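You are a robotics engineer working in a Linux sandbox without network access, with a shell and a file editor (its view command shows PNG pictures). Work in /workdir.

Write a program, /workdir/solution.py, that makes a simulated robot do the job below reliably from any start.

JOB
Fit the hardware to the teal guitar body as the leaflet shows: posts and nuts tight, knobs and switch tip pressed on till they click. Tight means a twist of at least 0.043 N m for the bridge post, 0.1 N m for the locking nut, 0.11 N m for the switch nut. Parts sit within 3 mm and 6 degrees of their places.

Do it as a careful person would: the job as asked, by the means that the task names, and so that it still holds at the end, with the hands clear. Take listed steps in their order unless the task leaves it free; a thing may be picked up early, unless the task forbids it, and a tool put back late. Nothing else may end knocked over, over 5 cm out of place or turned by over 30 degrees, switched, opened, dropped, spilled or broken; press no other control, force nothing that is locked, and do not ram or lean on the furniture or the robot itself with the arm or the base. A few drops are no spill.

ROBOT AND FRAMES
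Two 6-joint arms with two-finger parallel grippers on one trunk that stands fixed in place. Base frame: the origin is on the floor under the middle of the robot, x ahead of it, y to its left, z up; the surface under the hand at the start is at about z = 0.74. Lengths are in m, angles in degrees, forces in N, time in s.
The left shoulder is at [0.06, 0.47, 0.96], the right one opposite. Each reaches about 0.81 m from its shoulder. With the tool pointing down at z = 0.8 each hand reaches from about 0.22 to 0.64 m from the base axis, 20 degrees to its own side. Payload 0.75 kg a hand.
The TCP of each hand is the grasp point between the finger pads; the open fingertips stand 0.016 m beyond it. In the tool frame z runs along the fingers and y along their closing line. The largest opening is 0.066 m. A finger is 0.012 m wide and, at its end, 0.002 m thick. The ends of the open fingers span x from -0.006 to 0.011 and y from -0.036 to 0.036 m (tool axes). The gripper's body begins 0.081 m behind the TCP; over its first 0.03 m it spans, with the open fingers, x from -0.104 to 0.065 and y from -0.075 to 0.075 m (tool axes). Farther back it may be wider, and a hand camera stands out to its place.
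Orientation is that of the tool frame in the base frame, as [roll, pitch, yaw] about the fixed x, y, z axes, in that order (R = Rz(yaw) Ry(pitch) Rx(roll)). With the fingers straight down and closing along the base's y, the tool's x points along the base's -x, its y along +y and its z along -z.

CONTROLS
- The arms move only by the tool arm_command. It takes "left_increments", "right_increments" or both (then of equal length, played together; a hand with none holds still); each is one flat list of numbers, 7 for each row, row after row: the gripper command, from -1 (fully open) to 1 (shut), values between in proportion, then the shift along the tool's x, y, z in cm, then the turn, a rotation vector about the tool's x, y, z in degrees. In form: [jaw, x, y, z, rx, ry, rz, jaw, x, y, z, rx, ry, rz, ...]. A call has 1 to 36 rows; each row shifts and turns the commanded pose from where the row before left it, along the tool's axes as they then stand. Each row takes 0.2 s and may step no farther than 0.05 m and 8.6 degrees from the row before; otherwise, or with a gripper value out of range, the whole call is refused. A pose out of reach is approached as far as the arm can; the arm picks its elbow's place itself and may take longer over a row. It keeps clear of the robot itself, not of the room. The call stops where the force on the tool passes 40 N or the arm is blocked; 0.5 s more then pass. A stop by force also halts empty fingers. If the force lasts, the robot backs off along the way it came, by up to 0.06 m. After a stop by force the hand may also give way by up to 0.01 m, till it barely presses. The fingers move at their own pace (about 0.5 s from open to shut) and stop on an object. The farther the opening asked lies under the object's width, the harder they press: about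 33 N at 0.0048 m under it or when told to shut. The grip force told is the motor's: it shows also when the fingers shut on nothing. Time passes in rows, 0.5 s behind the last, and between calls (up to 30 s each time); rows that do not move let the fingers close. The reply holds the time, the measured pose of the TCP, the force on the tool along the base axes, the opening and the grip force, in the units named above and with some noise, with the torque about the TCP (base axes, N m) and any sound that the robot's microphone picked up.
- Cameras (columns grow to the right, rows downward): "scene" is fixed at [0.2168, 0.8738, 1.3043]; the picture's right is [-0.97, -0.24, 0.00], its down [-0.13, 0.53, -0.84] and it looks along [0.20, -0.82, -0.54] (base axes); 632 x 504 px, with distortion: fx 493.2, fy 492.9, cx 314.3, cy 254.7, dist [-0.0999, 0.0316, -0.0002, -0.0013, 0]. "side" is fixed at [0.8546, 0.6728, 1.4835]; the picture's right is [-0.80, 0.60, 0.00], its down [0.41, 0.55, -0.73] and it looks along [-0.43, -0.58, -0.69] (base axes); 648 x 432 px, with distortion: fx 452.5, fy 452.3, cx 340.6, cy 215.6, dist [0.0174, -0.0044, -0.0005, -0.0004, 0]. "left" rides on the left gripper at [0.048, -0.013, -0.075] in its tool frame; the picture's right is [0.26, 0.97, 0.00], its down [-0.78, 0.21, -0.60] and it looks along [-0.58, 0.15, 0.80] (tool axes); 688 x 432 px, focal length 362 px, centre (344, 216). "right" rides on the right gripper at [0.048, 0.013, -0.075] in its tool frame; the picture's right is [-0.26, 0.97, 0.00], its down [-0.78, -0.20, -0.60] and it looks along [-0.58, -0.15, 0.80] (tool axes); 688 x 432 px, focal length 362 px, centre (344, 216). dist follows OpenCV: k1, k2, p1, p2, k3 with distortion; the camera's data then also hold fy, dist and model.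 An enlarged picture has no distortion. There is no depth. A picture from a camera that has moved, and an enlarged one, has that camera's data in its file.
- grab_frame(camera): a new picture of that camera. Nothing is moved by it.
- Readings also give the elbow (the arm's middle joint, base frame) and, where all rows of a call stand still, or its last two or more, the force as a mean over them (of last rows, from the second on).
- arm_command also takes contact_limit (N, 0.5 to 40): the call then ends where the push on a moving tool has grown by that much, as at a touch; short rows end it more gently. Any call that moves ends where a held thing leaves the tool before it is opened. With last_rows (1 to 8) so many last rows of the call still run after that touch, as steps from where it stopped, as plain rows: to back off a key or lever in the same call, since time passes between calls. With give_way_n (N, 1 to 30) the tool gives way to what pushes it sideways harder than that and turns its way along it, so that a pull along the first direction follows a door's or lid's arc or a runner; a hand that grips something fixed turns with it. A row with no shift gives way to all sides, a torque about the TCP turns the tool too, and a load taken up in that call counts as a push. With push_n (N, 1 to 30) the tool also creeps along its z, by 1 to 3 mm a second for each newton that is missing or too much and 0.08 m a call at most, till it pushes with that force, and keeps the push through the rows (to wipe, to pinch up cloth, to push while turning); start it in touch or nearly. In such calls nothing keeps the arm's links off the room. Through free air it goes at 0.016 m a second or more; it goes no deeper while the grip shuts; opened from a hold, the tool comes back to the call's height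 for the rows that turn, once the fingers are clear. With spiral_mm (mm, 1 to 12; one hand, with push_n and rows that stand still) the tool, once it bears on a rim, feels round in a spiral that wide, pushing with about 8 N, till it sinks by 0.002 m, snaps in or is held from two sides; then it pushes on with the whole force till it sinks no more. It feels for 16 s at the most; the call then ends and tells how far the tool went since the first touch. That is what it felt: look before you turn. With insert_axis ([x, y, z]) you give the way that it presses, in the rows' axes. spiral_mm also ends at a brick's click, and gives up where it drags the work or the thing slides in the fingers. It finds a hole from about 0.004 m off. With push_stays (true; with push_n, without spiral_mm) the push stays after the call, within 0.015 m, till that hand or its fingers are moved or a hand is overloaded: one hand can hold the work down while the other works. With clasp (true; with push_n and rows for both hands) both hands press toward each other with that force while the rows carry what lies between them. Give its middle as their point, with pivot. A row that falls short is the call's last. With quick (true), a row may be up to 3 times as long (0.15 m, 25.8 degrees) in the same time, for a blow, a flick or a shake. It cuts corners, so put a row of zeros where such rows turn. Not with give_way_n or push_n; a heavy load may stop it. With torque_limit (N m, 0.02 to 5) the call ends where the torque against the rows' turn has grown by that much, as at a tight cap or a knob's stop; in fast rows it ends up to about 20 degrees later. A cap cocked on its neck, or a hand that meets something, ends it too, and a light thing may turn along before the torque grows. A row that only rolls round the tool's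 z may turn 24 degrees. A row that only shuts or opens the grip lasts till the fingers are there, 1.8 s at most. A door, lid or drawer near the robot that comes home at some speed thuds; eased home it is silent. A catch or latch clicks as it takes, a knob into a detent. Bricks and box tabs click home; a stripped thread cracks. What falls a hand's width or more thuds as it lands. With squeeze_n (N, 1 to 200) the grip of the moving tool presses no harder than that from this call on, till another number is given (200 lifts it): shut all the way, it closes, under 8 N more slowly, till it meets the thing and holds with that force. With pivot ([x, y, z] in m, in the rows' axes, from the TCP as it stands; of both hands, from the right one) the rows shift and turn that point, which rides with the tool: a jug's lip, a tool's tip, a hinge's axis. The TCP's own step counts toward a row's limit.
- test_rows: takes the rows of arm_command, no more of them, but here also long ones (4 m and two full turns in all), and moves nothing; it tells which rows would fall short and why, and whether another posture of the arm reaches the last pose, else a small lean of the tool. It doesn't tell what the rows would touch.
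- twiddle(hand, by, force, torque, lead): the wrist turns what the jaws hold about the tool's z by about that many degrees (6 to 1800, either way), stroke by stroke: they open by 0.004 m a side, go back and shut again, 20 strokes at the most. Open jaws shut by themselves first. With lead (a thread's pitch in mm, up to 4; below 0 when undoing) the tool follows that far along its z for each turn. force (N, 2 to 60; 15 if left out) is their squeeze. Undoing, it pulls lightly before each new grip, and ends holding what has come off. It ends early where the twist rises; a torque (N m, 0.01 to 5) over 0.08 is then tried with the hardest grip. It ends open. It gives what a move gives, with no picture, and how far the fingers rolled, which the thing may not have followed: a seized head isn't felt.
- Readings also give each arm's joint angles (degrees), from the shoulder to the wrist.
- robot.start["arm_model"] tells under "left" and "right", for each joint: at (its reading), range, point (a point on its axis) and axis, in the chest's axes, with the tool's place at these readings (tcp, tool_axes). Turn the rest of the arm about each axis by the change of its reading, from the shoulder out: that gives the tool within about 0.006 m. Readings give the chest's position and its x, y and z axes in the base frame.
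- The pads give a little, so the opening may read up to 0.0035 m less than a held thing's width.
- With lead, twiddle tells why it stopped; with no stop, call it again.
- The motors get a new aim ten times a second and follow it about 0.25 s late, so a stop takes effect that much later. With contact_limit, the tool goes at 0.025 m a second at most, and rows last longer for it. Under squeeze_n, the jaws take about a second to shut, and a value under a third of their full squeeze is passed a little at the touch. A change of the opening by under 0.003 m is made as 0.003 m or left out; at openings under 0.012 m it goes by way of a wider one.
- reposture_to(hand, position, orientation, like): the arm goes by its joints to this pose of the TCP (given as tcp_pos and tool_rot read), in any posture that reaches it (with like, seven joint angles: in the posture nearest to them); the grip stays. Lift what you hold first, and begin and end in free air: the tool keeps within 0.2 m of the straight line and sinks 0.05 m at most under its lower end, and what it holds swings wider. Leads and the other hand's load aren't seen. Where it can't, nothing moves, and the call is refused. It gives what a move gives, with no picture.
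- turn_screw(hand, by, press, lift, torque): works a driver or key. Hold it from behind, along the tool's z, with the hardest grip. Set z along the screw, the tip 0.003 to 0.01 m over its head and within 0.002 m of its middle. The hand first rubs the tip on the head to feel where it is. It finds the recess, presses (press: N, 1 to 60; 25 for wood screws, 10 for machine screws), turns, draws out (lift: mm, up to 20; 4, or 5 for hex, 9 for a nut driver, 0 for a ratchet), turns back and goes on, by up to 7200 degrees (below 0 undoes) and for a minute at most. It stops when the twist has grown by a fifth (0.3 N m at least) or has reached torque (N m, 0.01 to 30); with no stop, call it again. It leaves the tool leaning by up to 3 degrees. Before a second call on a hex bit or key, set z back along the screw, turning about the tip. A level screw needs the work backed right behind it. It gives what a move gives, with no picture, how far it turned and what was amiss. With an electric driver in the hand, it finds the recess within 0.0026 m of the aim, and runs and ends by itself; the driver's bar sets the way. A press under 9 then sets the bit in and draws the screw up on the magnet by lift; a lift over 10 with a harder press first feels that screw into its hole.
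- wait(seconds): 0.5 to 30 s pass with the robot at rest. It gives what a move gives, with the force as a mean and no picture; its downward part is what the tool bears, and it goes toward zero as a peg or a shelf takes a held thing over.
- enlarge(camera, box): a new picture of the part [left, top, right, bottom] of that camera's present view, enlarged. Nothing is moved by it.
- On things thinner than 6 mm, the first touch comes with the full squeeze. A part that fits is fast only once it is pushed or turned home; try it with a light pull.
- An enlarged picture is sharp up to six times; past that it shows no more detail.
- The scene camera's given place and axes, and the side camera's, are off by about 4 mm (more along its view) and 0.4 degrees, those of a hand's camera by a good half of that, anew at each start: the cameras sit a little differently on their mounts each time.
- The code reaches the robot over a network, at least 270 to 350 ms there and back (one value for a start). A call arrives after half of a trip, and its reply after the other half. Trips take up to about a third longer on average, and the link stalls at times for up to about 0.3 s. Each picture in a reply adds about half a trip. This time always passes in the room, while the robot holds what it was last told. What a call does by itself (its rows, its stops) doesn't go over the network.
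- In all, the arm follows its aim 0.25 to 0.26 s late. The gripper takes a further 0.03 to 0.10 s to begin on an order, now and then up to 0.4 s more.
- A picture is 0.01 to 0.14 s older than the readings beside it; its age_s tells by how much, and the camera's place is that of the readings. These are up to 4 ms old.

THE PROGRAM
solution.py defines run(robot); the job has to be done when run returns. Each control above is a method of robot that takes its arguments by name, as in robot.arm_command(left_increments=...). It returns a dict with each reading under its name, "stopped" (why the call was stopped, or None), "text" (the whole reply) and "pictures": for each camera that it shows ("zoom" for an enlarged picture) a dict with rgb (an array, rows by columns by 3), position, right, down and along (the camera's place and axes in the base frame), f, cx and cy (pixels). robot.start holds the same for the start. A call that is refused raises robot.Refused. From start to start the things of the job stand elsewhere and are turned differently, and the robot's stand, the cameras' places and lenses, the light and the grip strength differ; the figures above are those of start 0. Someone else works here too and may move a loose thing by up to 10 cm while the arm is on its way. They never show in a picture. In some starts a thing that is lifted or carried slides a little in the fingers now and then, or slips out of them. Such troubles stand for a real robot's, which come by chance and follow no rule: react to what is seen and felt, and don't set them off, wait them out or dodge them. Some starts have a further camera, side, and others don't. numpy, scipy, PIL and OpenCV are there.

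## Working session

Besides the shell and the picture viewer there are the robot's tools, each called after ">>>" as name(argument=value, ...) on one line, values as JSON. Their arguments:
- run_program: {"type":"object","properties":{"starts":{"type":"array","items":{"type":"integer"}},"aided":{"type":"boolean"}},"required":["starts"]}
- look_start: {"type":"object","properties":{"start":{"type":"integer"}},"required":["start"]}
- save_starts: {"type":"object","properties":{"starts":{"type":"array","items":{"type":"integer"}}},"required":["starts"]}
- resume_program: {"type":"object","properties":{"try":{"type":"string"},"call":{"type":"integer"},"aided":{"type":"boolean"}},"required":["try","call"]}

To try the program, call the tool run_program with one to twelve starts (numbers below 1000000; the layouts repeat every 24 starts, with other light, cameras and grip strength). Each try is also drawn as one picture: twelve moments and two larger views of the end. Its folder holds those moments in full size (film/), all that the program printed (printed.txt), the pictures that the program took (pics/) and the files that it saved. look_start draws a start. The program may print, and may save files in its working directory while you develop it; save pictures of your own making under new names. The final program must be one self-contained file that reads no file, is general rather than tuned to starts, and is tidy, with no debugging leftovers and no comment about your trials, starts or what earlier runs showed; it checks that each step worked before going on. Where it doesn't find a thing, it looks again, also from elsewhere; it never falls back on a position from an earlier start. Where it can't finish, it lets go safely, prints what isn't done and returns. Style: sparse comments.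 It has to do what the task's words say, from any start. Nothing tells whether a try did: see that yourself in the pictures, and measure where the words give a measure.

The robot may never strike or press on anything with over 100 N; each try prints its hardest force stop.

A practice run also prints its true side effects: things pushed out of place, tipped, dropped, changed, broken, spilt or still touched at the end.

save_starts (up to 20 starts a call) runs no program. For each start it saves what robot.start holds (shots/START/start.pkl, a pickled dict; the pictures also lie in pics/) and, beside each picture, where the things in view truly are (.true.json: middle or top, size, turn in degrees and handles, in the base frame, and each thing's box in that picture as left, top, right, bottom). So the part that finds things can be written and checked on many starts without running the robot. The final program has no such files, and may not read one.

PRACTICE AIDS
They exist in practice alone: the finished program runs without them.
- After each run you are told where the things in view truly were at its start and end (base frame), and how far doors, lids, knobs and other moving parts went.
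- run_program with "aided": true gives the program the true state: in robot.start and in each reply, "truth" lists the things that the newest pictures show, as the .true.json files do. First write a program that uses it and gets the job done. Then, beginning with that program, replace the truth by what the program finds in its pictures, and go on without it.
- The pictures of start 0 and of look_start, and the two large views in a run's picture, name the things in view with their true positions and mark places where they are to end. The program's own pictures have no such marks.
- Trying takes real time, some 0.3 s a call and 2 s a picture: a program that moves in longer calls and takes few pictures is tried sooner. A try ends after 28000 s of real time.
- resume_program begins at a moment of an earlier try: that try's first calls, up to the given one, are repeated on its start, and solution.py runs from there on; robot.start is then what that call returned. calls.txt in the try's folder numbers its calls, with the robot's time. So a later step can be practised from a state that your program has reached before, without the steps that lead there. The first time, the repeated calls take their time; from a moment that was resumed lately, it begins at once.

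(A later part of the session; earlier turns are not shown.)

```bash
cd /workdir; cat src/p7_find.py src/p5_world.py
```

```text
# ---------------------------------------------------------------- finding the parts

def unexplained(world, chart, on_body):
    """Cells of the bench, or of the body, where nothing is known to lie."""
    outline = world.body @ (BODY_OUTLINE * MM)
    free = chart.inside(outline, -4 * MM) if on_body else ~chart.inside(outline, 0.004)
    for part in world.parts:
        if part.pose is not None:
            free &= ~chart.inside(footprint(part.kind.shape, part.pose), 4 * MM)
    free[:chart.index((world.front - 0.015, 0))[0]] = False
    return free


def find_flat(world, kind, pictures, z):
    """The best match for a flat part that lies at height z."""
    shape = kind.shape
    chart = Chart(z + shape.curves[0][0][2] * MM, 2 * MM, (0.2, -0.8), (0.88, 0.6)).gather(pictures)
    chart.tensor *= unexplained(world, chart, z > world.table + 0.03)[..., None]
    found = [(None, 0.)]
    for pose in chart.seek(Drawn(shape.curves[0]), z, 8, kind.turns):
        views = best_views(pictures, pose.p, 5)
        for shift in (0, -4 * MM, 4 * MM):
            ways = level_freedom(0.004, 0.0004, 3)
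            found.append(fit(views, shape, pose + pose.R[:, 0] * shift, ways, (2, 1.4, 1, 0.7, 0.5), 1.5 * MM)[:2])
        if max(match for _, match in found) > 0.5:
            break
    return max(found, key=lambda f: f[1])


def specks(world, pictures, on_body):
    """Places where something small may lie, the clearest first."""
    chart = Chart(world.body.p[2] + 6 * MM if on_body else world.mat.p[2] + 2 * MM, 1.5 * MM).gather(pictures)
    a, b, c = cv2.split(cv2.GaussianBlur(chart.tensor, (0, 0), 3.3))
    tall = cv2.dilate(cv2.morphologyEx(np.uint8(world.hull > world.table + 0.03), cv2.MORPH_OPEN, disc(5)), disc(3))
    free = unexplained(world, chart, on_body)
    if not on_body:
        free &= (cv2.resize(tall, chart.shape[::-1]) == 0) & ~chart.inside(world.body @ (BODY_OUTLINE * MM), 0.018)
    known = [pose @ (np.array(at) * MM) for pose, things in ((world.mat, MAT_SOLIDS), (world.body, FIXTURES)) for _, at in things]
    found = [chart.point(at) for at in peaks((a + c) / 2 - np.hypot((a - c) / 2, b), 6, 0.1) if free[at]]
    found = [X for X in found if min(norm((X - there)[:2]) for there in known) > 5 * MM]
    return [np.r_[X[:2], world.support(X) + 6 * MM] for X in found]


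def lying(shape, tilt, yaw):
    """The pose of a turned shape with its middle over the origin and its lowest point on the origin's level."""
    R = about(2, rad(yaw)) @ about(1, rad(tilt))
    middle = R @ UP * shape.height / 2
    return Pose((-middle[0], -middle[1], -(shape.corners @ R[2]).min()), R)


def any_way(shift, angle):
    return freedom(*[('shift', way, shift) for way in np.eye(3)], *[('turn', way, angle) for way in np.eye(3)])


def guesses(world, kind, pictures, X, reach):
    """The best poses near X for a small part, by the edges that it would explain, the best first."""
    shape, low = kind.shape, min(world.support(X + 0.022 * heading(a)) for a in range(0, 360, 30))
    high = max(world.support(X + 0.012 * heading(a)) for a in range(0, 360, 30))
    uneven = 0 < high - low < 0.015
    levels = np.linspace(low, high, 6) if uneven else np.unique([low, world.support(X), high])
    steps = np.arange(-reach, reach, 0.6 * MM)
    grid = np.stack(np.meshgrid(X[0] + steps, X[1] + steps, levels), -1).reshape(-1, 3)
    views = []
    for picture in pictures:
        small = picture.shrunk(0.6 * MM / picture.grain(X))
        shifts = np.round(small.project(grid) - small.project(X)).astype(int)
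        r = min(abs(shifts).max(), 48)
        views.append((small, r, tuple(np.clip(shifts + r, 0, 2 * r).T[::-1])))
    found = []
    for tilt in sorted({*kind.rests, *(range(0, 181, 15) if uneven else ())}):
        for yaw in np.linspace(0, 360, 1 + int(22 * np.sin(rad(tilt))), endpoint=False):
            pose, total = lying(shape, tilt, yaw), 0
            for small, r, cells in views:
                _, uv, n = outline_in(small, shape, pose + X, 1.5 * MM)
                total = total + scores(small, uv, n, r)[cells] - 0.25 * len(uv)
            found.append((total.max(), pose + grid[total.argmax()]))
    return sorted(found, key=lambda f: -f[0])


def identify(world, kinds, pictures, X, reach=0.015):
    """For each kind its best pose near X, with the length of the edges that this explains and their match."""
    found = []
    for kind in kinds:
        for _, pose in guesses(world, kind, pictures, X, reach)[:3]:
            middle = pose @ (UP * kind.shape.height / 2)
            pose, match, _ = fit(pictures, kind.shape, pose, any_way(2 * MM, 10), (0.9, 0.6, 0.4, 0.3), MM, middle)
            length = np.mean([p.sees(outline_in(p, kind.shape, pose, MM)[0]).sum() for p in pictures])
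            found.append(((match - 0.4) * length, match, kind, pose))
    return sorted(found, key=lambda f: -f[0])


def missing(world, kind=None):
    held = [arm.held for arm in world.bot.arms]
    return [p for p in world.parts if p.pose is None and p not in held and kind in (None, p.kind)]


def examine(world, spots):
    """Takes a close look at these places and assigns the small parts that show there."""
    kinds = list(dict.fromkeys(part.kind for part in missing(world) if part.kind.round))
    found = [f for X, pictures in zip(spots, close_ups(world, spots, 0.027)) if pictures for f in identify(world, kinds, pictures, X)]
    for length, _, kind, pose in sorted(found, key=lambda f: -f[0]):
        middle = pose @ (UP * kind.shape.height / 2)
        if length > 4 and missing(world, kind) and not taken(world, middle, 0.):
            part = min(missing(world, kind), key=lambda part: 1 if part.last is None else norm(part.middle(part.last) - middle))
            part.pose = pose + UP * max(world.table - (pose @ kind.shape.corners)[:, 2].min(), 0)
            world.clear_away(kind.shape, pose)
    world.build(world.body, world.mat)


def taken(world, X, margin):
    return any(norm(part.middle() - X) < part.kind.shape.radius + margin for part in world.parts if part.pose is not None and part.kind.round)


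def hunt(world, pictures, near=None):
    """Seeks all missing parts in wide pictures."""
    for part in missing(world):
        for z in () if part.kind.round else np.array([14 * MM] * (part.kind is GUARDS) + [0, BODY_DEPTH]) + world.table:
            pose, match = find_flat(world, part.kind, pictures, z)
            if match > 0.4:
                part.pose = pose
                world.clear_away(part.kind.shape, pose)
                if abs(z - world.table - 14 * MM) < MM:
                    world.stand = pose
                break
    world.build(world.body, world.mat)
    small = lambda: sum(part.kind.round for part in missing(world))
    spots = specks(world, pictures, False) + specks(world, pictures, True) if small() else []
    if near is None:
        spots.sort(key=lambda X: not -0.13 < (world.mat.inv @ X)[1] < 0.2 or X[2] > world.table + 0.03)
    else:
        spots = [X for X in spots if norm(X - near) < 0.2]
        spots.sort(key=lambda X: norm(X - near) > 0.12)
    for _ in range(5):
        spots, batch = [X for X in spots if not taken(world, X, 8 * MM)], []
        for X in spots:
            if len(batch) < small() + 2 and all(norm(X - other) > 0.02 for other in batch):
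                batch.append(X)
        if not batch or not small():
            break
        examine(world, batch)
        spots = [X for X in spots if min(norm(X - other) for other in batch) > 0.008]


def confirm(world, part):
    """Looks from three sides whether a part still lies about as it last did."""
    shape, middle = part.kind.shape, part.middle(part.last)
    pictures = close_ups(world, [middle], shape.radius + 0.014)[0]
    pose, match, _ = fit(pictures, shape, part.last, any_way(2 * MM, 4), (2, 1.4, 1, 0.7, 0.5, 0.3), MM, middle)
    if max(match, outline_match(pictures, part.kind, pose)) > 0.45:
        part.pose = pose


def outline_match(pictures, kind, pose):
    return 0. if kind.round else fit(pictures, Drawn(kind.shape.curves[0]), pose, level_freedom(0.2 * MM), (0.3,))[1] - 0.05


def search(world, part):
    """Finds a lost part: where it was last seen, round there, then all over the bench."""
    bot, part.just_seen = world.bot, True
    if part.last is not None:
        X = part.middle(part.last)
        if X[2] < world.support(X) + 0.035:
            confirm(world, part)
        X[2] = world.support(X) + 6 * MM
        if part.pose is None and part.kind.round:
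            examine(world, [X])
        if part.pose is None:
            arm, around = bot.nearer(X), [X + 0.08 * heading(a) for a in range(0, 360, 60)] + [X]
            hunt(world, [arm.look() for _ in visit(arm, around, 0.02, 4, (0.22, 0.3), world.obstacles(), stops=8)], X)
    if part.pose is None:
        for arm in bot.arms:
            travel(arm, PARK, world.obstacles())
        hunt(world, sweep(bot.left) + sweep(bot.right))
    require(part.pose is not None, 'the %s is nowhere to be seen' % part.kind.name)


def follow_body(world, arm):
    """Finds the body anew, as it may have been pushed; what lies on it goes along."""
    old = world.body
    targets = old @ (np.array(STUDS + POTS[::3] + GUARD_PINS + SWITCHES) * MM)
    pictures = [arm.look() for _ in visit(arm, targets, 0.04, 2, (0.22, 0.3), world.obstacles(), stops=4)]
    new = Chart(old.p[2], 4 * MM, old.p[:2] - 0.38, old.p[:2] + 0.38).gather(pictures).seek(BODY, old.p[2], 1)[0]
    new, match, _ = fit(pictures, BODY, new, level_freedom(0.005, 0, 2), (4, 3, 2, 1.4, 1, 0.7, 0.5), 1.5 * MM)
    world.body_checked = True
    if match > 0.3 and norm(new @ old.inv @ targets - targets, axis=1).max() > 3 * MM:
        for part in world.parts:
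            if part.pose is not None and world.support(part.middle()) > world.table + 0.03:
                part.pose = new @ old.inv @ part.pose
        world.build(new, world.mat)


def take_bearings(world, prior):
    """Calibrates both arms finely on close-ups of the fixtures."""
    marks = [(0, shape, at) for shape, at in FIXTURES] + [(1, shape, at) for shape, at in MAT_MARKS]
    poses, pictures, sightings = (world.body, world.mat), [], []
    targets = [poses[thing] @ (np.array(at) * MM + UP * 5 * MM) for thing, _, at in marks]
    halves = [0.045 if shape is CAVITY else 0.024 for _, shape, _ in marks]
    for arm in world.bot.arms:
        for chosen in visit(arm, targets, halves, 3, (0.12, 0.19), world.obstacles(), 3, 10):
            for k in chosen:
                (thing, shape, at), picture = marks[k], arm.look(targets[k], halves[k])
                seen = sighting(picture, shape, at, poses[thing])
                if seen:
                    picture.rgb, picture.levels = None, {}
                    pictures.append(picture)
                    sightings.append((thing, *seen))
    require(len(sightings) > 20, 'the fixtures of the body do not show')
    poses, miss = calibrate_finely(world.bot.arms, pictures, sightings, poses, prior)
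    require(miss < MM, 'the cameras do not agree')
    world.build(*poses)


def survey(bot):
    for arm in bot.arms:
        arm.reset()
        arm.move([PARK])
    pictures = sweep(bot.left) + sweep(bot.right)
    prior, top = calibrate_roughly(bot.arms, pictures), BENCH + BODY_DEPTH
    things = [(shape, Chart(z, cell).gather(pictures).seek(shape, z, 1)[0]) for shape, z, cell in ((BODY, top, 4 * MM), (MAT, BENCH + MAT_DEPTH, 3 * MM))]
    world = World(bot, *calibrate_on(bot.arms, pictures, things, top, prior, (5, 4, 3, 2, 1.5, 1, 0.7, 0.5)), pictures)
    take_bearings(world, prior)
    counts = {GUARDS: 1, RINGS: 2, PICKUPS: 2, TAILPIECES: 1, BRIDGES: 1, POSTS: 2, SPACERS: 2, NUTS: 2, KNOBS: 4, TIPS: 1}
    world.parts = [Part(kind) for kind, count in counts.items() for _ in range(count)]
    world.parts += [Part(kind, world.mat @ Pose(np.array(at) * MM)) for kind, (_, at) in zip((WASHERS, SWITCH_NUTS), MAT_MARKS[2:])]
    hunt(world, [picture.arm.place_picture(picture) for picture in pictures])
    return world


# ---------------------------------------------------------------- plan views

class Chart:
    """A grid on a level over the bench; rows run along x and columns along y."""

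    def __init__(self, z, cell, low=(0.1, -0.9), high=(0.9, 0.752)):
        self.z, self.cell, self.low = z, cell, np.array(low)
        self.shape = tuple(np.round((np.array(high) - low) / cell).astype(int))

    def point(self, index):
        xy = self.low + np.asarray(index) * self.cell
        return np.concatenate([xy, np.full_like(xy[..., :1], self.z)], -1)

    def index(self, X):
        cells = np.round((np.asarray(X)[..., :2] - self.low) / self.cell).astype(int)
        return np.clip(cells[..., 0], 0, self.shape[0] - 1), np.clip(cells[..., 1], 0, self.shape[1] - 1)

    def inside(self, curve, margin=0.):
        corners = [np.stack(self.index(curve)[::-1], 1).astype(np.int32)]
        mask = cv2.fillPoly(np.zeros(self.shape, np.uint8), corners, 1)
        return cv2.polylines(mask, corners, True, int(margin >= 0), 1 + int(2 * abs(margin) / self.cell)) > 0

    def warp(self, picture, image):
        K = np.array([[picture.f, 0, picture.c[0]], [0, picture.f, picture.c[1]], [0, 0, 1]])
        frame = np.c_[(0, self.cell, 0), (self.cell, 0, 0), self.point((0, 0)) - picture.pose.p]
        return cv2.warpPerspective(image, K @ picture.pose.R.T @ frame, self.shape[::-1], flags=cv2.INTER_LINEAR | cv2.WARP_INVERSE_MAP)

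    def steepness(self, picture):
        """For each cell the cosine of the angle that the picture sees it under, or 0."""
        x, y = (self.low[k] + np.arange(self.shape[k], dtype=np.float32) * self.cell - picture.pose.p[k] for k in (0, 1))
        x, y, z = x[:, None], y[None], self.z - picture.pose.p[2]
        ahead = x * picture.pose.axis[0] + y * picture.pose.axis[1] + z * picture.pose.axis[2] > 0
        return np.float32(max(-z, 0) / np.sqrt(x * x + y * y + z * z) * ahead * (self.warp(picture, picture.free() * 255) > 250))

    def gather(self, pictures):
        """Sums up the edges that the pictures show on this level."""
        total, weights = np.zeros((*self.shape, 3), np.float32), np.full(self.shape, 0.01, np.float32)
        for picture in pictures:
            weight = cv2.erode(self.steepness(picture), np.ones((5, 5))) ** 6
            if weight.max() > 0.01:
                small = picture.shrunk(self.cell / 1.5 / MM)
                tensor = gradients(cv2.GaussianBlur(self.warp(small, small.rgb), (0, 0), 0.5))
                total += tensor * (weight / (tensor[..., 0] + tensor[..., 2] + 30))[..., None]
                weights += weight
        self.tensor = total / weights[..., None]
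        return self

    def seek(self, shape, z, count, turns=1):
        """The best level poses for a shape with that many equal turns, from the gathered edges."""
        points, tangents = shape.edges(UP, 2.5 * self.cell)
        reach = int(norm(points, axis=1).max() / self.cell) + 2
        maps = [edge_strength(self.tensor, np.cos(a), np.sin(a)) for a in np.arange(12) * np.pi / 12]
        clutter = cv2.blur(np.mean(maps, 0).astype(np.float32), (9, 9))
        maps = [np.pad(np.float32(m - clutter), reach) for m in maps]
        best, yaws = np.zeros((2, *self.shape), np.float32)
        for yaw in np.arange(0, 2 * np.pi / turns, 1.6 / reach):
            total, R = np.zeros(self.shape, np.float32), about(2, yaw)
            kinds = np.round(-bearing(tangents @ R.T) / 15).astype(int) % 12
            for k, (i, j, _) in zip(kinds, np.round(points @ R.T / self.cell).astype(int) + reach):
                total += maps[k][i:i + self.shape[0], j:j + self.shape[1]]
            yaws[total > best] = yaw
            best = np.maximum(best, total)
        return [Pose((*self.point(at)[:2], z), about(2, yaws[at])) for at in peaks(best, reach // 3)[:count]]


def peaks(score, radius, least=0.):
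    found = np.argwhere((score >= cv2.dilate(score, disc(radius))) & (score > least))
    return sorted(map(tuple, found), key=lambda at: -score[at])


def disc(radius):
    return cv2.getStructuringElement(cv2.MORPH_ELLIPSE, (2 * int(radius) + 1,) * 2)


def best_views(pictures, X, count):
    shown = [p for p in pictures if p.sees(X)]
    return sorted(shown, key=lambda p: norm(p.pose.p - X) + norm((p.pose.p - X)[:2]))[:count]


# ---------------------------------------------------------------- the room

def tint(rgb):
    """Two hue coordinates and the brightness, all logarithmic."""
    logs = np.log(cv2.blur(rgb, (3, 3)) + np.float32(8))
    return cv2.transform(logs, np.array([[1, -1, 0], [0, 1, -1], [0.33, 0.33, 0.33]]))


def bare_masks(pictures, body, mat):
    """For each picture of one camera, the pixels that show the body, the mat or the main colour of a stretch of bench."""
    chart, table = Chart(0, 4 * MM), body.p[2] - BODY_DEPTH
    x, y, _ = np.moveaxis(chart.point(np.dstack(np.indices(chart.shape))) - body.p, 2, 0)
    outline = body @ (BODY_OUTLINE * MM)
    on_body, on_mat = chart.inside(outline), chart.inside(mat @ (MAT_OUTLINE * MM), 0.008)
    stretches = [(chart.inside(outline, 0.06) & ~chart.inside(outline, 0.03), x < 1, 0.12),
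                 ((abs(x) < 0.15) & (abs(y - 0.5) < 0.08), y > 0.37, 0.07), ((abs(x) < 0.2) & (y < -0.78), y < -0.65, 0.15)]
    pixels = np.dstack(np.indices(pictures[0].rgb.shape[:2])[::-1, ::2, ::2])
    views = [(tint(p.rgb)[::2, ::2], p.free()[::2, ::2] > 0, chart.index(p.on_level(pixels, table))) for p in pictures]
    usual = [np.median(np.vstack([c[free & sample[at]] for c, free, at in views] + [[(9, 9, 9)]]), 0) for sample, _, _ in stretches]
    for picture, (colour, free, at) in zip(pictures, views):
        bare = on_body[chart.index(picture.on_level(pixels, body.p[2]))] | on_mat[at]
        for (_, stretch, leeway), c in zip(stretches, usual):
            bare |= stretch[at] & (norm((colour - c)[..., :2], axis=2) < leeway) & (abs(colour[..., 2] - c[2] + 0.25) < 0.65)
        mask = cv2.morphologyEx(cv2.morphologyEx(np.uint8(free & bare) * 255, cv2.MORPH_OPEN, disc(2)), cv2.MORPH_CLOSE, disc(2))
        yield cv2.resize(mask, picture.rgb.shape[1::-1])


def carve(pictures, body, mat):
    """Heights of whatever stands about: a place is clear from where the bench can be seen through it."""
    table = body.p[2] - BODY_DEPTH
    groups = [[p for p in pictures if p.arm is arm] for arm in dict.fromkeys(p.arm for p in pictures)]
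    masks = [pair for group in groups for pair in zip(group, bare_masks(group, body, mat))]
    chart = Chart(0, 4 * MM)
    heights = np.full(chart.shape, 1.1, np.float32)
    for chart.z in table + np.array([220, 190, 160, 135, 115, 100, 85, 70, 55, 40, 28, 16, 0]) * MM:
        votes = sum((chart.warp(p, mask) > 200) * (chart.steepness(p) > 0.35) for p, mask in masks)
        heights[votes >= 2] = chart.z
    bare = cv2.morphologyEx(np.uint8(heights < table + MM), cv2.MORPH_OPEN, disc(4))
    rows = bare.argmax(0)[bare.any(0)]
    front = int(np.percentile(rows, 30))
    heights[:front + 3] = table
    return cv2.morphologyEx(heights, cv2.MORPH_OPEN, disc(2)), chart.point((front, 0))[0]


class World:
    """What stands on the bench, as maps of heights: floor holds what things can lie on, ground all that stays put."""

    def __init__(self, bot, body, mat, pictures):
        self.bot, self.parts, self.stand, self.body_checked, self.chart = bot, [], None, False, Chart(0, MM)
        self.hull, self.front = carve(pictures, body, mat)
        self.build(body, mat)

    def support(self, X):
        return max(float(self.floor[self.chart.index(X)]), self.table)

    def clear_away(self, shape, pose):
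        """Takes a thing that is known by its shape out of the unknown obstacles."""
        self.hull[Chart(0, 4 * MM).inside(footprint(shape, pose), 0.014)] = 0

    def stamp(self, heights, points):
        np.maximum.at(heights, self.chart.index(points), np.float32(points[:, 2]))

    def build(self, body, mat):
        self.body, self.mat, self.table = body, mat, body.p[2] - BODY_DEPTH
        chart, outline = self.chart, body @ (BODY_OUTLINE * MM)
        self.floor = np.full(chart.shape, self.table, np.float32)
        self.floor[:chart.index((self.front + 0.01, 0))[0]] -= 0.1
        self.floor[:, chart.index(mat @ (0, 0.145, 0))[1]:] -= 2 * MM
        self.floor[chart.inside(outline, 0.014)] = self.table + 7 * MM
        self.floor[chart.inside(mat @ (MAT_OUTLINE * MM))] = mat.p[2]
        for shape, at in MAT_STANDS:
            self.floor[chart.inside(mat @ ((shape.curves[0] + at) * MM))] = mat.p[2] + 8 * MM
        self.floor[chart.inside(outline)] = body.p[2]
        for hollow in HOLLOWS:
            self.floor[chart.inside(body @ (hollow * MM))] = body.p[2] + hollow[0, 2] * MM
        clutter = cv2.resize(self.hull, chart.shape[::-1], interpolation=cv2.INTER_NEAREST)
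        clutter[chart.inside(outline, 0.015) | chart.inside(mat @ (MAT_OUTLINE * MM))] = 0
        self.ground = np.maximum(np.maximum(clutter, self.floor), np.float32(self.table))
        for pose, things in ((body, BODY_SOLIDS), (mat, MAT_SOLIDS)):
            for shape, at in things:
                self.stamp(self.ground, pose @ (shape.cloud + np.array(at) * MM))
        for shape in STAND if self.stand else ():
            self.stamp(self.ground, self.stand @ shape.cloud)
        self.ground[:chart.index((0.19, 0))[0]] = self.table + 0.03
        for arm in self.bot.arms:
            self.ground[chart.inside(circle(*arm.shoulder, 0.11))] = arm.shoulder[2] + 0.04

    def obstacles(self, without=None):
        heights = self.ground.copy()
        for part in self.parts:
            if part is not without and part.pose is not None:
                self.stamp(heights, part.pose @ part.kind.shape.cloud)
        return Obstacles(self.chart, heights)


def footprint(shape, pose):
    return cv2.convexHull(np.float32(pose @ shape.corners)[:, :2].copy())[:, 0]


class Obstacles:
    def __init__(self, chart, heights):
        self.chart = chart
        self.close, self.near = cv2.dilate(heights, disc(1)), cv2.dilate(heights, disc(3))
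        self.wide = cv2.dilate(heights, np.ones((15, 15), np.uint8))
        self.far = cv2.dilate(heights, np.ones((45, 45), np.uint8))

    def gap(self, heights, poses, points):
        """For each pose, the least height of these points over a map."""
        X = np.float32(points) @ np.float32(flip(poses.R)) + np.float32(poses.p)[:, None]
        return (X[..., 2] - heights[self.chart.index(X)]).min(1)

    def hand_gap(self, poses, opening, load=()):
        """The least height of the whole hand and its load over things, with a wide berth."""
        points = np.vstack([HAND, *both_fingers(FINGER, opening), *load])
        return self.gap(self.far, poses, points)

    def hides(self, X, eye):
        along = X[..., None, :] + unit(eye - X)[..., None, :] * np.array([0.022, 0.035, 0.05, 0.07, 0.1])[:, None]
        return (along[..., 2] < self.near[self.chart.index(along)]).any(-1)
```

```bash
cd /workdir; cat src/p3_models.py; cat dev/x3.py dev/mk.py dev/truthworld.py dev/sub.py dev/lg.sh
```

```text
# ---------------------------------------------------------------- shapes

PAD = np.array([3.3, 0, 16.4]) * MM


def blade(depth):
    """Corners of a finger's section at a depth from its end, in mm, for the finger on the tool's +y side."""
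    return [(x, y, 16.4 - depth) for x in (-1.8 - 0.355 * depth, 8.3 + 0.19 * depth) for y in (0.09 * depth, 1.5 + 0.47 * depth)]


def both_fingers(points, opening):
    return [np.array(points) * MM * (1, side, 1) + (0, side * opening / 2, 0) for side in (-1, 1)]


def finger_hulls(opening):
    knuckle = [(x, y, z) for x, z in ((16, -28), (25, -40), (29, -46), (29, -56), (-24, -50), (0, -62)) for y in (4.5, 28)]
    return both_fingers(blade(-0.4) + blade(66), opening - 0.5 * MM) + both_fingers(knuckle, opening)


def box(x, y, z, step):
    axes = [np.linspace(a, b, 2 + int((b - a) / step)) for a, b in (x, y, z)]
    points = np.array(list(itertools.product(*axes)))
    return points[((points == points.min(0)) | (points == points.max(0))).any(1)]


FINGERTIP = np.vstack([resample(np.array(blade(d))[[0, 1, 3, 2]], 2.8)[0] for d in (0, 2, 5, 8, 12, 16, 21, 26)] + [blade(0)])
FINGER = np.vstack([blade(d) for d in range(0, 67, 11)] + [box((-24, 29), (5, 28), (-56, -46), 14), [(25, 16, -40)]])
HAND = MM * np.vstack([box((-25, 25), (-76, 76), (-105, -79), 16), box((-104, -25), (-25, 25), (-140, -97), 16),
                       box((-22, 22), (-34, 34), (-24, 1), 15) @ about(1, rad(-37)).T + (48, 0, -75),
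                       box((-30, 30), (-35, 35), (-230, -130), 30)])

POST = Turned([(0, 0), (1.8, 0), (2.7, 1.3), (2.7, 8), (7.9, 8), (7.9, 12), (2, 12), (2, 20.4), (1, 22), (0, 22)], (2, 7))
SPACER = Turned([(4.2, 0), (7, 0), (7, 7.6), (6.6, 8), (4.2, 8), (3.5, 7.3), (3.5, 0.7)])
NUT = Turned([(4.2, 0), (7.9, 0), (7.9, 8.8), (7, 10.8), (0, 12), (0, 8), (3.3, 8), (3.3, 0.8)])
KNOB = Turned([(4.2, 0), (12.4, 0), (12.4, 10.4), (11.5, 13.1), (7.6, 14), (0, 14), (0, 9), (3.3, 9), (3.3, 0.8)])
TIP = Turned([(2.9, 0), (4.5, 0), (4.5, 8.7), (4.85, 13), (3.5, 15.8), (0, 16.6), (0, 8), (2.1, 8), (2.1, 0.8)], (3,))
WASHER = Turned([(6.5, 0), (17, 0), (17, 1.5), (16.7, 1.8), (6.8, 1.8), (6.4, 1.4)])
WASHER.cloud += UP * 2 * MM  # a thin part that the fingers must stay well above
SWITCH_NUT = Turned([(7.1, 0), (9.5, 0), (9.5, 5.7), (9.2, 6), (7.1, 6), (6.35, 5.3), (6.35, 0.7)])
TAILPIECE = Flat(oblong(0, 0, 11, 100.6, 18, 9), circle(-41, 0, 11, 3.7), circle(41, 0, 11, 3.7), oblong(0, 0, 11, 59.4, 16.2, 3),
                 tiers=[oblong(0, 0, 15, 54.4, 11.1, 1.5)])
BRIDGE = Flat(oblong(0, 0, 9, 86.6, 13.7, 6.85), circle(-37, 0, 9, 2.6), circle(37, 0, 9, 2.6), oblong(0, 0, 9, 62.6, 8.8, 0.01),
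              *[oblong(10.4 * i - 26, 2.1 - 2.1 * (i % 3), 12, 8.6, 2.8, 0.3) for i in range(6)])
PICKUP = Flat(oblong(0, 0, 25.2, 70, 38, 3), *[circle(10.2 * i - 25.5, y, 26, 2.3) for i in range(6) for y in (-9, 9)],
              tiers=[oblong(0, 0, 26, 68.4, 36.4, 2.5)])
RING = Flat(oblong(0, 0, 8, 89, 46, 3), oblong(0, 0, 8, 72, 40.2, 3.5), oblong(0, 0, 7.3, 70.7, 38.9, 3.2),
            walls=[oblong(0, 0, 0, 89, 46, 3), oblong(0, 0, 0, 70.7, 38.9, 3.2)[::-1]])
GUARD_OUTLINE = 1.008 * np.array([
    (63.6, -4.9), (63.1, 2.3), (61.9, 9.7), (60.6, 14.5), (58.9, 17.9), (56.1, 19), (52.5, 19.7), (44, 20.6), (24.4, 21.5),
    (4.3, 21.9), (-17.6, 21.9), (-31.3, 21.6), (-44, 20.9), (-53.3, 19.8), (-56.9, 18.9), (-58.9, 17.8), (-60.2, 13.4),
    (-59.7, 7.9), (-58.3, 3.7), (-56.1, -0.3), (-53.7, -3.4), (-49.1, -7.8), (-44.4, -11.1), (-36.7, -14.3), (-30.3, -16),
    (-18.6, -18.1), (-2, -20.2), (22.5, -22.6), (38.9, -24.2), (46.1, -24.3), (53.4, -23), (57.2, -21.2), (61, -17.4),
    (62.7, -13.7), (63.5, -9.4)])
GUARD = Flat(level(GUARD_OUTLINE, 3), circle(-46, 4.3, 3, 2.5), circle(46, -4.3, 3, 2.5), walls=[level(GUARD_OUTLINE, 0)])
STAND = [Flat(oblong(0, 0, -10, 92, 48, 0.5)), *[Flat(oblong(x, 0, 0, 8, 36, 0.5)) for x in (-35, 35)]]

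BUSHING = Turned([(3.25, 0), (5.75, 0), (5.75, 2.5), (5.3, 3), (4.3, 3), (3.25, 1.8)], (0,))
STUD = Turned([(0, 0), (2.9, 0), (2.9, 23.8), (2, 25), (0, 25)])
SHAFT = Turned([(0, 2.5), (3, 2.5), (3, 11.3), (2, 13), (0, 13)], (2,))
HEXAGON = Flat(circle(0, 0, 2.5, 6.25, 6))
POT = Group((SHAFT, (0, 0, 0)), (HEXAGON, (0, 0, 0)))
GUARD_PIN = Turned([(0, 0), (5, 0), (5, 8), (2, 8), (2, 13.5), (1.05, 15.2), (0, 15.2)], (4,))
SWITCH = Turned([(0, 0), (6, 0), (6, 4.4), (5, 5.5), (5, 7), (1.8, 7), (1.8, 19.8), (1, 21), (0, 21)], (5, 6))
CAVITY = Drawn(oblong(0, 0, 0, 71, 39.2, 3.1))
SOCKET = Turned([(3.5, 0), (6, 0), (6, 9.8), (5.8, 10), (4.2, 10), (3.5, 9.3)])

# The body's own frame lies on its top between the bushings, with y toward its tail.
BODY_OUTLINE = level([
    (-113, 153), (-128, 140), (-144, 116), (-150, 97), (-153, 80), (-153, 50), (-146, 21), (-134, -7), (-114, -36), (-105, -57),
    (-103, -78), (-106, -104), (-118, -146), (-121, -166), (-121, -183), (-116, -195), (-108, -204), (-101, -206), (-91, -206),
    (-71, -194), (-54, -195), (-42, -204), (-35, -220), (-30, -243), (26, -243), (57, -253), (77, -253), (94, -248), (103, -241),
    (112, -230), (117, -217), (118, -202), (113, -176), (93, -126), (91, -115), (92, -98), (97, -77), (102, -67), (133, -21),
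    (147, 11), (151, 29), (152, 60), (149, 77), (140, 98), (131, 112), (116, 125), (97, 136), (72, 144), (-8, 159), (-45, 165),
    (-72, 165), (-97, 160)], 0) + (1.2, -0.6, 0)
BODY_DEPTH = 49 * MM
BUSHINGS = [(37, 0, 0), (-37, 0, 0)]
STUDS = [(41, 44, 0), (-41, 44, 0)]
POTS = [(-74, 126, 0), (-110, 88, 0), (-118, 37, 0), (-98, -11, 0)]
GUARD_PINS = [(-70, -62, 0), (-78, -154, 0)]
CAVITIES = [(0, -46, 0), (0, -144, 0)]
SWITCHES = [(76, -209, 0)]
HOLLOWS = [*[oblong(x, y, -11, 71, 39, 3) for x, y, z in CAVITIES], oblong(0, -211, -16, 58, 72, 3)]
FIXTURES = [(shape, at) for shape, places in ((BUSHING, BUSHINGS), (STUD, STUDS), (POT, POTS), (GUARD_PIN, GUARD_PINS),
                                              (CAVITY, CAVITIES), (SWITCH, SWITCHES)) for at in places]
BODY = Group((Drawn(BODY_OUTLINE), (0, 0, 0)), *[(CAVITY, at) for at in CAVITIES], *[(BUSHING, at) for at in BUSHINGS],
             *[(HEXAGON, at) for at in POTS])

# The mat's own frame lies on its top under the washer's stand.
MAT_OUTLINE = oblong(0, 56, 0, 290, 170, 0.1)
MAT_DEPTH = 10 * MM
SOCKETS = [(-58, 0, 0), (-116, 0, 0)]
MAT = Drawn(MAT_OUTLINE, circle(0, 0, 9.8, 17), circle(58, 0, 14, 9.3), *[circle(x, y, 10, 6) for x, y, z in SOCKETS])
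MAT_STANDS = [(Flat(circle(0, 0, 8, r), tiers=[circle(0, 0, top, 5)]), (x, 0, 0)) for x, r, top in ((0, 11, 10), (58, 9, 12))]
MAT_SOLIDS = [*[(SOCKET, at) for at in SOCKETS], *MAT_STANDS, (Flat(circle(0, 0, 8, 2)), (116, 0, 0)),
              *[(Flat(circle(0, 0, 7, 3)), (x, y, 0)) for x in (0, 58) for y in (56, 112)]]
MAT_MARKS = [*[(SOCKET, at) for at in SOCKETS], (WASHER, (0, 0, 8)), (SWITCH_NUT, (58, 0, 8))]
CRADLE_PEG = Flat(circle(0, 0, -16, 7))
BODY_SOLIDS = [*[(shape, at) for shape, at in FIXTURES if isinstance(shape, Turned)], *[(s, at) for s in (SHAFT, HEXAGON) for at in POTS],
               *[(CRADLE_PEG, at) for at in ((0, 162, 0), (-110, 162, 0), (91, 146, 0), (-131, -22, 0), (70, -256, 0))]]

def fingerprint(start):
    return tuple(np.round(start['pictures']['scene']['position'], 3).tolist())
def shape_name(s):
    if isinstance(s, Above): return (shape_name(s.shape), s.z / MM)
    return next((k for k, v in globals().items() if v is s), None)
TAG = ['']
def brief(r):
    if isinstance(r, Pose): return 'P%s tilt %.1f yaw %.1f' % (np.round(r.p / MM, 1), angle_between(r.axis, UP), bearing(r.R[:, 0]))
    if isinstance(r, Place): return 'Place(%s)' % brief(r.pose)
    if isinstance(r, Arm): return r.side
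    if isinstance(r, (tuple, list)): return '(' + ', '.join(brief(x) for x in r) + ')'
    if isinstance(r, np.ndarray) and r.ndim: return str(np.round(r / MM, 2))
    if isinstance(r, (float, np.floating)): return '%.4g' % r
    return str(r)
def trace(name, extra=None):
    f = globals()[name]
    def g(*a, **k):
        TAG.append(name); t = NOW[0]
        try:
            r = f(*a, **k)
            say('  ' * (len(TAG) - 2) + name, '%.0fs' % (NOW[0] - t), '' if r is None else brief(r), extra(*a) if extra else '')
            return r
        except Trouble as e:
            say('  ' * (len(TAG) - 2) + name, 'TROUBLE', e); raise
        finally: TAG.pop()
    globals()[name] = g
def instrument():
    look, fit0, nudge = Arm.look, fit, Arm.nudge
    def look2(self, *a, **k):
        p = look(self, *a, **k); p.idx = len(SHOTS); keep(TAG[-1], p, fits=[]); return p
    Arm.look = look2
    def fit2(pictures, shape, *a, **k):
        r = fit0(pictures, shape, *a, **k)
        if len(pictures) == 1 and hasattr(pictures[0], 'idx'):
            SHOTS[pictures[0].idx]['fits'].append((shape_name(shape), r[0].p, r[0].R, r[1], r[2], a[0].p, a[0].R))
        return r
    globals()['fit'] = fit2
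    def nudge2(self, point, shift, *a, **k):
        p = self.tool() @ point; r = nudge(self, point, shift, *a, **k)
        say('          nudge', shift / MM, 'got', (self.tool() @ point - p) / MM, 'strain', self.strain() / MM, 'F', self.force); return r
    Arm.nudge = nudge2
    rev = revolve
    def revolve2(arm, tool, axis, angles, rise=0., push=0.):
        rev(arm, tool, axis, angles, rise, push)
        if rise <= 0: say('          revolve %.0f..%.0f' % (angles[0], angles[-1]), 'lag', deg(arm.aim - arm.q), 'tq %.3f' % arm.torque[2], arm.force, 'open %.1f sq %.0f' % (arm.opening / MM, arm.squeeze), 'at', (arm.tool() @ PAD - axis) / MM)
    globals()['revolve'] = revolve2
    bear0 = bear
    def bear2(arm, point, R, force):
        p = arm.tool() @ point; bear0(arm, point, R, force)
        say('          bear %.1f' % force, 'got', (arm.tool() @ point - p) / MM, 'z %.1f' % ((arm.tool() @ point)[2] / MM), 'turn', deg(rotvec(arm.tool().R @ R.T)), 'F', arm.force, 'lead', deg(arm.aim - arm.q))
    globals()['bear'] = bear2
    hand = lambda arm: 'q%s open %.1f sq %.0f' % (np.round(deg(arm.q)), arm.opening / MM, arm.squeeze)
    trace('spot', lambda arm, part, *a: 's%d was %s' % (len(SHOTS) - 1, brief(part.pose)))
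    trace('check_load', lambda arm: 's%d grip %s axis %s %s' % (len(SHOTS) - 1, (arm.held.grip.p - PAD) / MM, arm.held.grip.axis, hand(arm)))
    trace('aim_by', lambda *a: 's%d' % (len(SHOTS) - 1))
    trace('home', lambda arm, point, goal, *a: 'miss %s' % ((goal - arm.tool() @ point) / MM))
    trace('set_yaw', lambda arm, pose, *a: 'miss %s turn %s' % ((pose.p - arm.tool().p) / MM, deg(rotvec(pose.R @ arm.tool().R.T))))
    trace('travel', lambda arm, *a: arm.side + ' ' + hand(arm))
    trace('plan_take', lambda w, part, *a: part.kind.name)
    trace('follow_body', lambda w, arm: brief(w.body))
    for n in 'settle plan_place stir lift_off lay_down confirm hunt sink put press start_thread pick set_down fit_part recover search examine best_stroke screw let_go'.split(): trace(n)
def park(world):
    for arm in world.bot.arms: travel(arm, PARK, world.obstacles())
def main(robot):
    bot = Bot(robot); key = fingerprint(robot.start); n, tasks = TASKS[key]
    if n in STATES:
        world = load_state(bot, base64.b64decode(STATES[n]))
        if 'resume' in tasks:
            for arm, jaw, aim, bias in zip(bot.arms, *[world.saved[k] for k in ('jaw', 'aim', 'bias')]): arm.jaw, arm.aim, arm.bias = jaw, aim, bias
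        else:
            for arm in bot.arms: arm.reset(); arm.move([PARK])
    else:
        world = survey(bot); open('state.bin', 'wb').write(save_state(world))
        for p in world.parts: say(p.kind.name, None if p.pose is None else (p.middle() / MM, round(angle_between(p.pose.axis, UP))))
    instrument(); rng = np.random.default_rng(0); t0 = NOW[0]
    call0 = Bot.call
    def limited(self, name, **kw):
        if NOW[0] > LIMIT: raise TimeoutError
        return call0(self, name, **kw)
    Bot.call = limited
    if 'SHIFT' in tasks:
        true = world.body; say('body', brief(true))
        for arm, d, a in ((bot.left, (0.012, -0.008, 0), 2), (bot.right, (-0.015, 0.005, 0), -4)):
            world.build(true.turned(about(2, rad(a)), true.p) + d, world.mat); follow_body(world, arm)
        world.build(true, world.mat); world.body_checked = False
    for step, (kind, seat) in enumerate(seats(world)):
        name = [k for k, v in globals().items() if v is kind][0]
        if tasks.count(name) or 'ALL' in tasks:
            if name in tasks: tasks.remove(name)
            say('=====', name)
            try: fit_part(world, step, rng)
            except Trouble as e: say('GAVE UP', e); break
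            open('state_%d.bin' % NOW[1], 'wb').write(save_state(world)); dump()
    withdraw(world)
# usage: mk.py LIMIT driver.py 7:POSTS,POSTS 16:KNOBS ...
import sys,pickle,base64,os,subprocess,numpy as np
T={};S={}
for a in sys.argv[3:]:
    n,t=a.split(':')[:2]; n=int(n); st=pickle.load(open('/workdir/shots/%d/start.pkl'%n,'rb'))
    T[tuple(np.round(st['pictures']['scene']['position'],3).tolist())]=(n,t.split(','))
    f=a.split(':')[2] if a.count(':')>1 else '/workdir/states/%d.bin'%n
    if os.path.exists(f): S[n]=base64.b64encode(open(f,'rb').read()).decode()
open('/tmp/tasks.py','w').write('\nLIMIT=%s\nTASKS=%r\nSTATES=%r\n'%(sys.argv[1],T,S))
subprocess.run(['/workdir/dev/build.sh','dev/state.py',*sys.argv[2].split(','),'/tmp/tasks.py'])
exec(open('/workdir/dev/off.py').read()); exec(open('/workdir/dev/state.py').read())
import json
def truth(n):
    seen={}
    for f in glob.glob('/workdir/shots/%d/pics/*.true.json'%n):
        t=json.load(open(f)); t=t if isinstance(t,list) else t.get('things',t)
        for x in t: seen[(x['name'],tuple(x.get('centre',x.get('top',[]))))]=x
    return list(seen.values())
def truthworld(n):
    b=fakebot(n); T=truth(n); w=World.__new__(World); w.body_checked=False; w.bot,w.chart,w.parts,w.stand=b,Chart(0,MM),[],None
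    W=np.array([x for x in T if x['name']=='switch washer'][0]['centre'])
    w.hull=np.zeros(Chart(0,4*MM).shape,np.float32); w.front=W[0]-.19
    K={'bridge':BRIDGES,'tailpiece':TAILPIECES,'covered pickup':PICKUPS,'pickup ring':RINGS,'finger guard':GUARDS}
    for x in T:
        if x['name'] in K:
            k=K[x['name']]; w.parts.append(Part(k,Pose((*x['centre'][:2],x['foot_top_z'][0]),about(2,rad(x['yaw']+90*(k is not GUARDS))))))
            if k is GUARDS: w.stand=w.parts[-1].pose
    w.build(Pose((W[0]+.005,W[1]-.24,.789)),Pose((W[0],W[1],.75)))
    return w
def hold_brief(stance,hand,width):
    t=stance@hand; y=hand.R[:,1]
    return 'lean%.0f roll%.0f skew%.0f w%.1f at%s'%(angle_between(t.axis,-UP),deg(np.arcsin(y[2])),wrap(2*(bearing(y)-90))/2,width/MM,np.round(hand@PAD/MM))
def simulate(w,part,seat,rng,verbose=False):
    out=[]
    for hop in range(4):
        t=time.time(); take=plan_take(w,part,seat,rng,0); t1=time.time()-t
        if not take: out.append('NO PLAN'); break
        arm,stance,hand,width=take; arm.q=arm.solve(stance@hand); part.grip,part.width,arm.held,part.pose=hand.inv.turned(about(1,rad(rng.normal()*1.5)),PAD)+rng.normal(size=3)*(1.2,0,.9)*MM,width,part,None
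        place=plan_place(w,arm,seat,rng); arm.held=None
        out.append('%s %s room%.0f -> %s %.0f+%.0fs'%(arm.side[0],hold_brief(stance,hand,width),arm.room(arm.q),'NO PLACE' if place is None else 'SEAT' if place is seat else np.round(place.pose.p/MM),t1,time.time()-t-t1))
        if place is None: break
        cost=rate_place(arm,w.obstacles(),part.kind,place,part.hold())[:,0]; part.pose=stances(part.kind,place.pose)[cost.argmin()]
        if place is seat: out[-1]+=' lean%.0f'%angle_between((part.pose@hand).axis,-UP); break
    part.pose=seat.pose; part.fitted=True
    return out
if __name__=='__main__':
  rng=np.random.default_rng(0)
  for n in map(int,sys.argv[1:]):
    w=truthworld(n); b=w.bot
    for kind,seat in seats(w):
        parts=[p for p in w.parts if p.kind is kind and not p.fitted]
        if not parts: continue
        part=parts[0]; r=(part.pose.p-b.right.shoulder)*(1,1,0)
        where='%s d%.3f ang%.0f'%(kind.name,norm(r),abs(wrap(2*(bearing(part.pose.R[:,0])-bearing(r)))/2))
        out=simulate(w,part,seat,rng)
        if norm(r)>.66 or len(out)>2 or 'SEAT' not in out[-1]: print(n,where,' | '.join(out),flush=True)
def sub(f,a,b,n=1):
    f=f if '/' in f else [g for g in __import__('glob').glob('/workdir/src/p*.py') if g.split('/')[-1].startswith(f)][0]
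    s=open(f).read(); assert s.count(a)>=1,(f,a); assert n==0 or s.count(a)==1,('many',f,a); open(f,'w').write(s.replace(a,b))
#!/bin/bash
# lg.sh RUN from to  (call numbers)
awk -v a=$2 -v b=$3 '{n=substr($1,2)+0} n>=a && n<=b' /workdir/runs/$1/out.txt | grep -v "${4:-nudge\|revolve\|travel\|let_go\| sink\| put \| pick \|set_down\|set_yaw}" | sed 's/ turn \[[^]]*\] F/ F/; s/ lead \[.*//; s/  */ /g; s/tilt /t/g; s/yaw /y/g' | cut -c1-200
```

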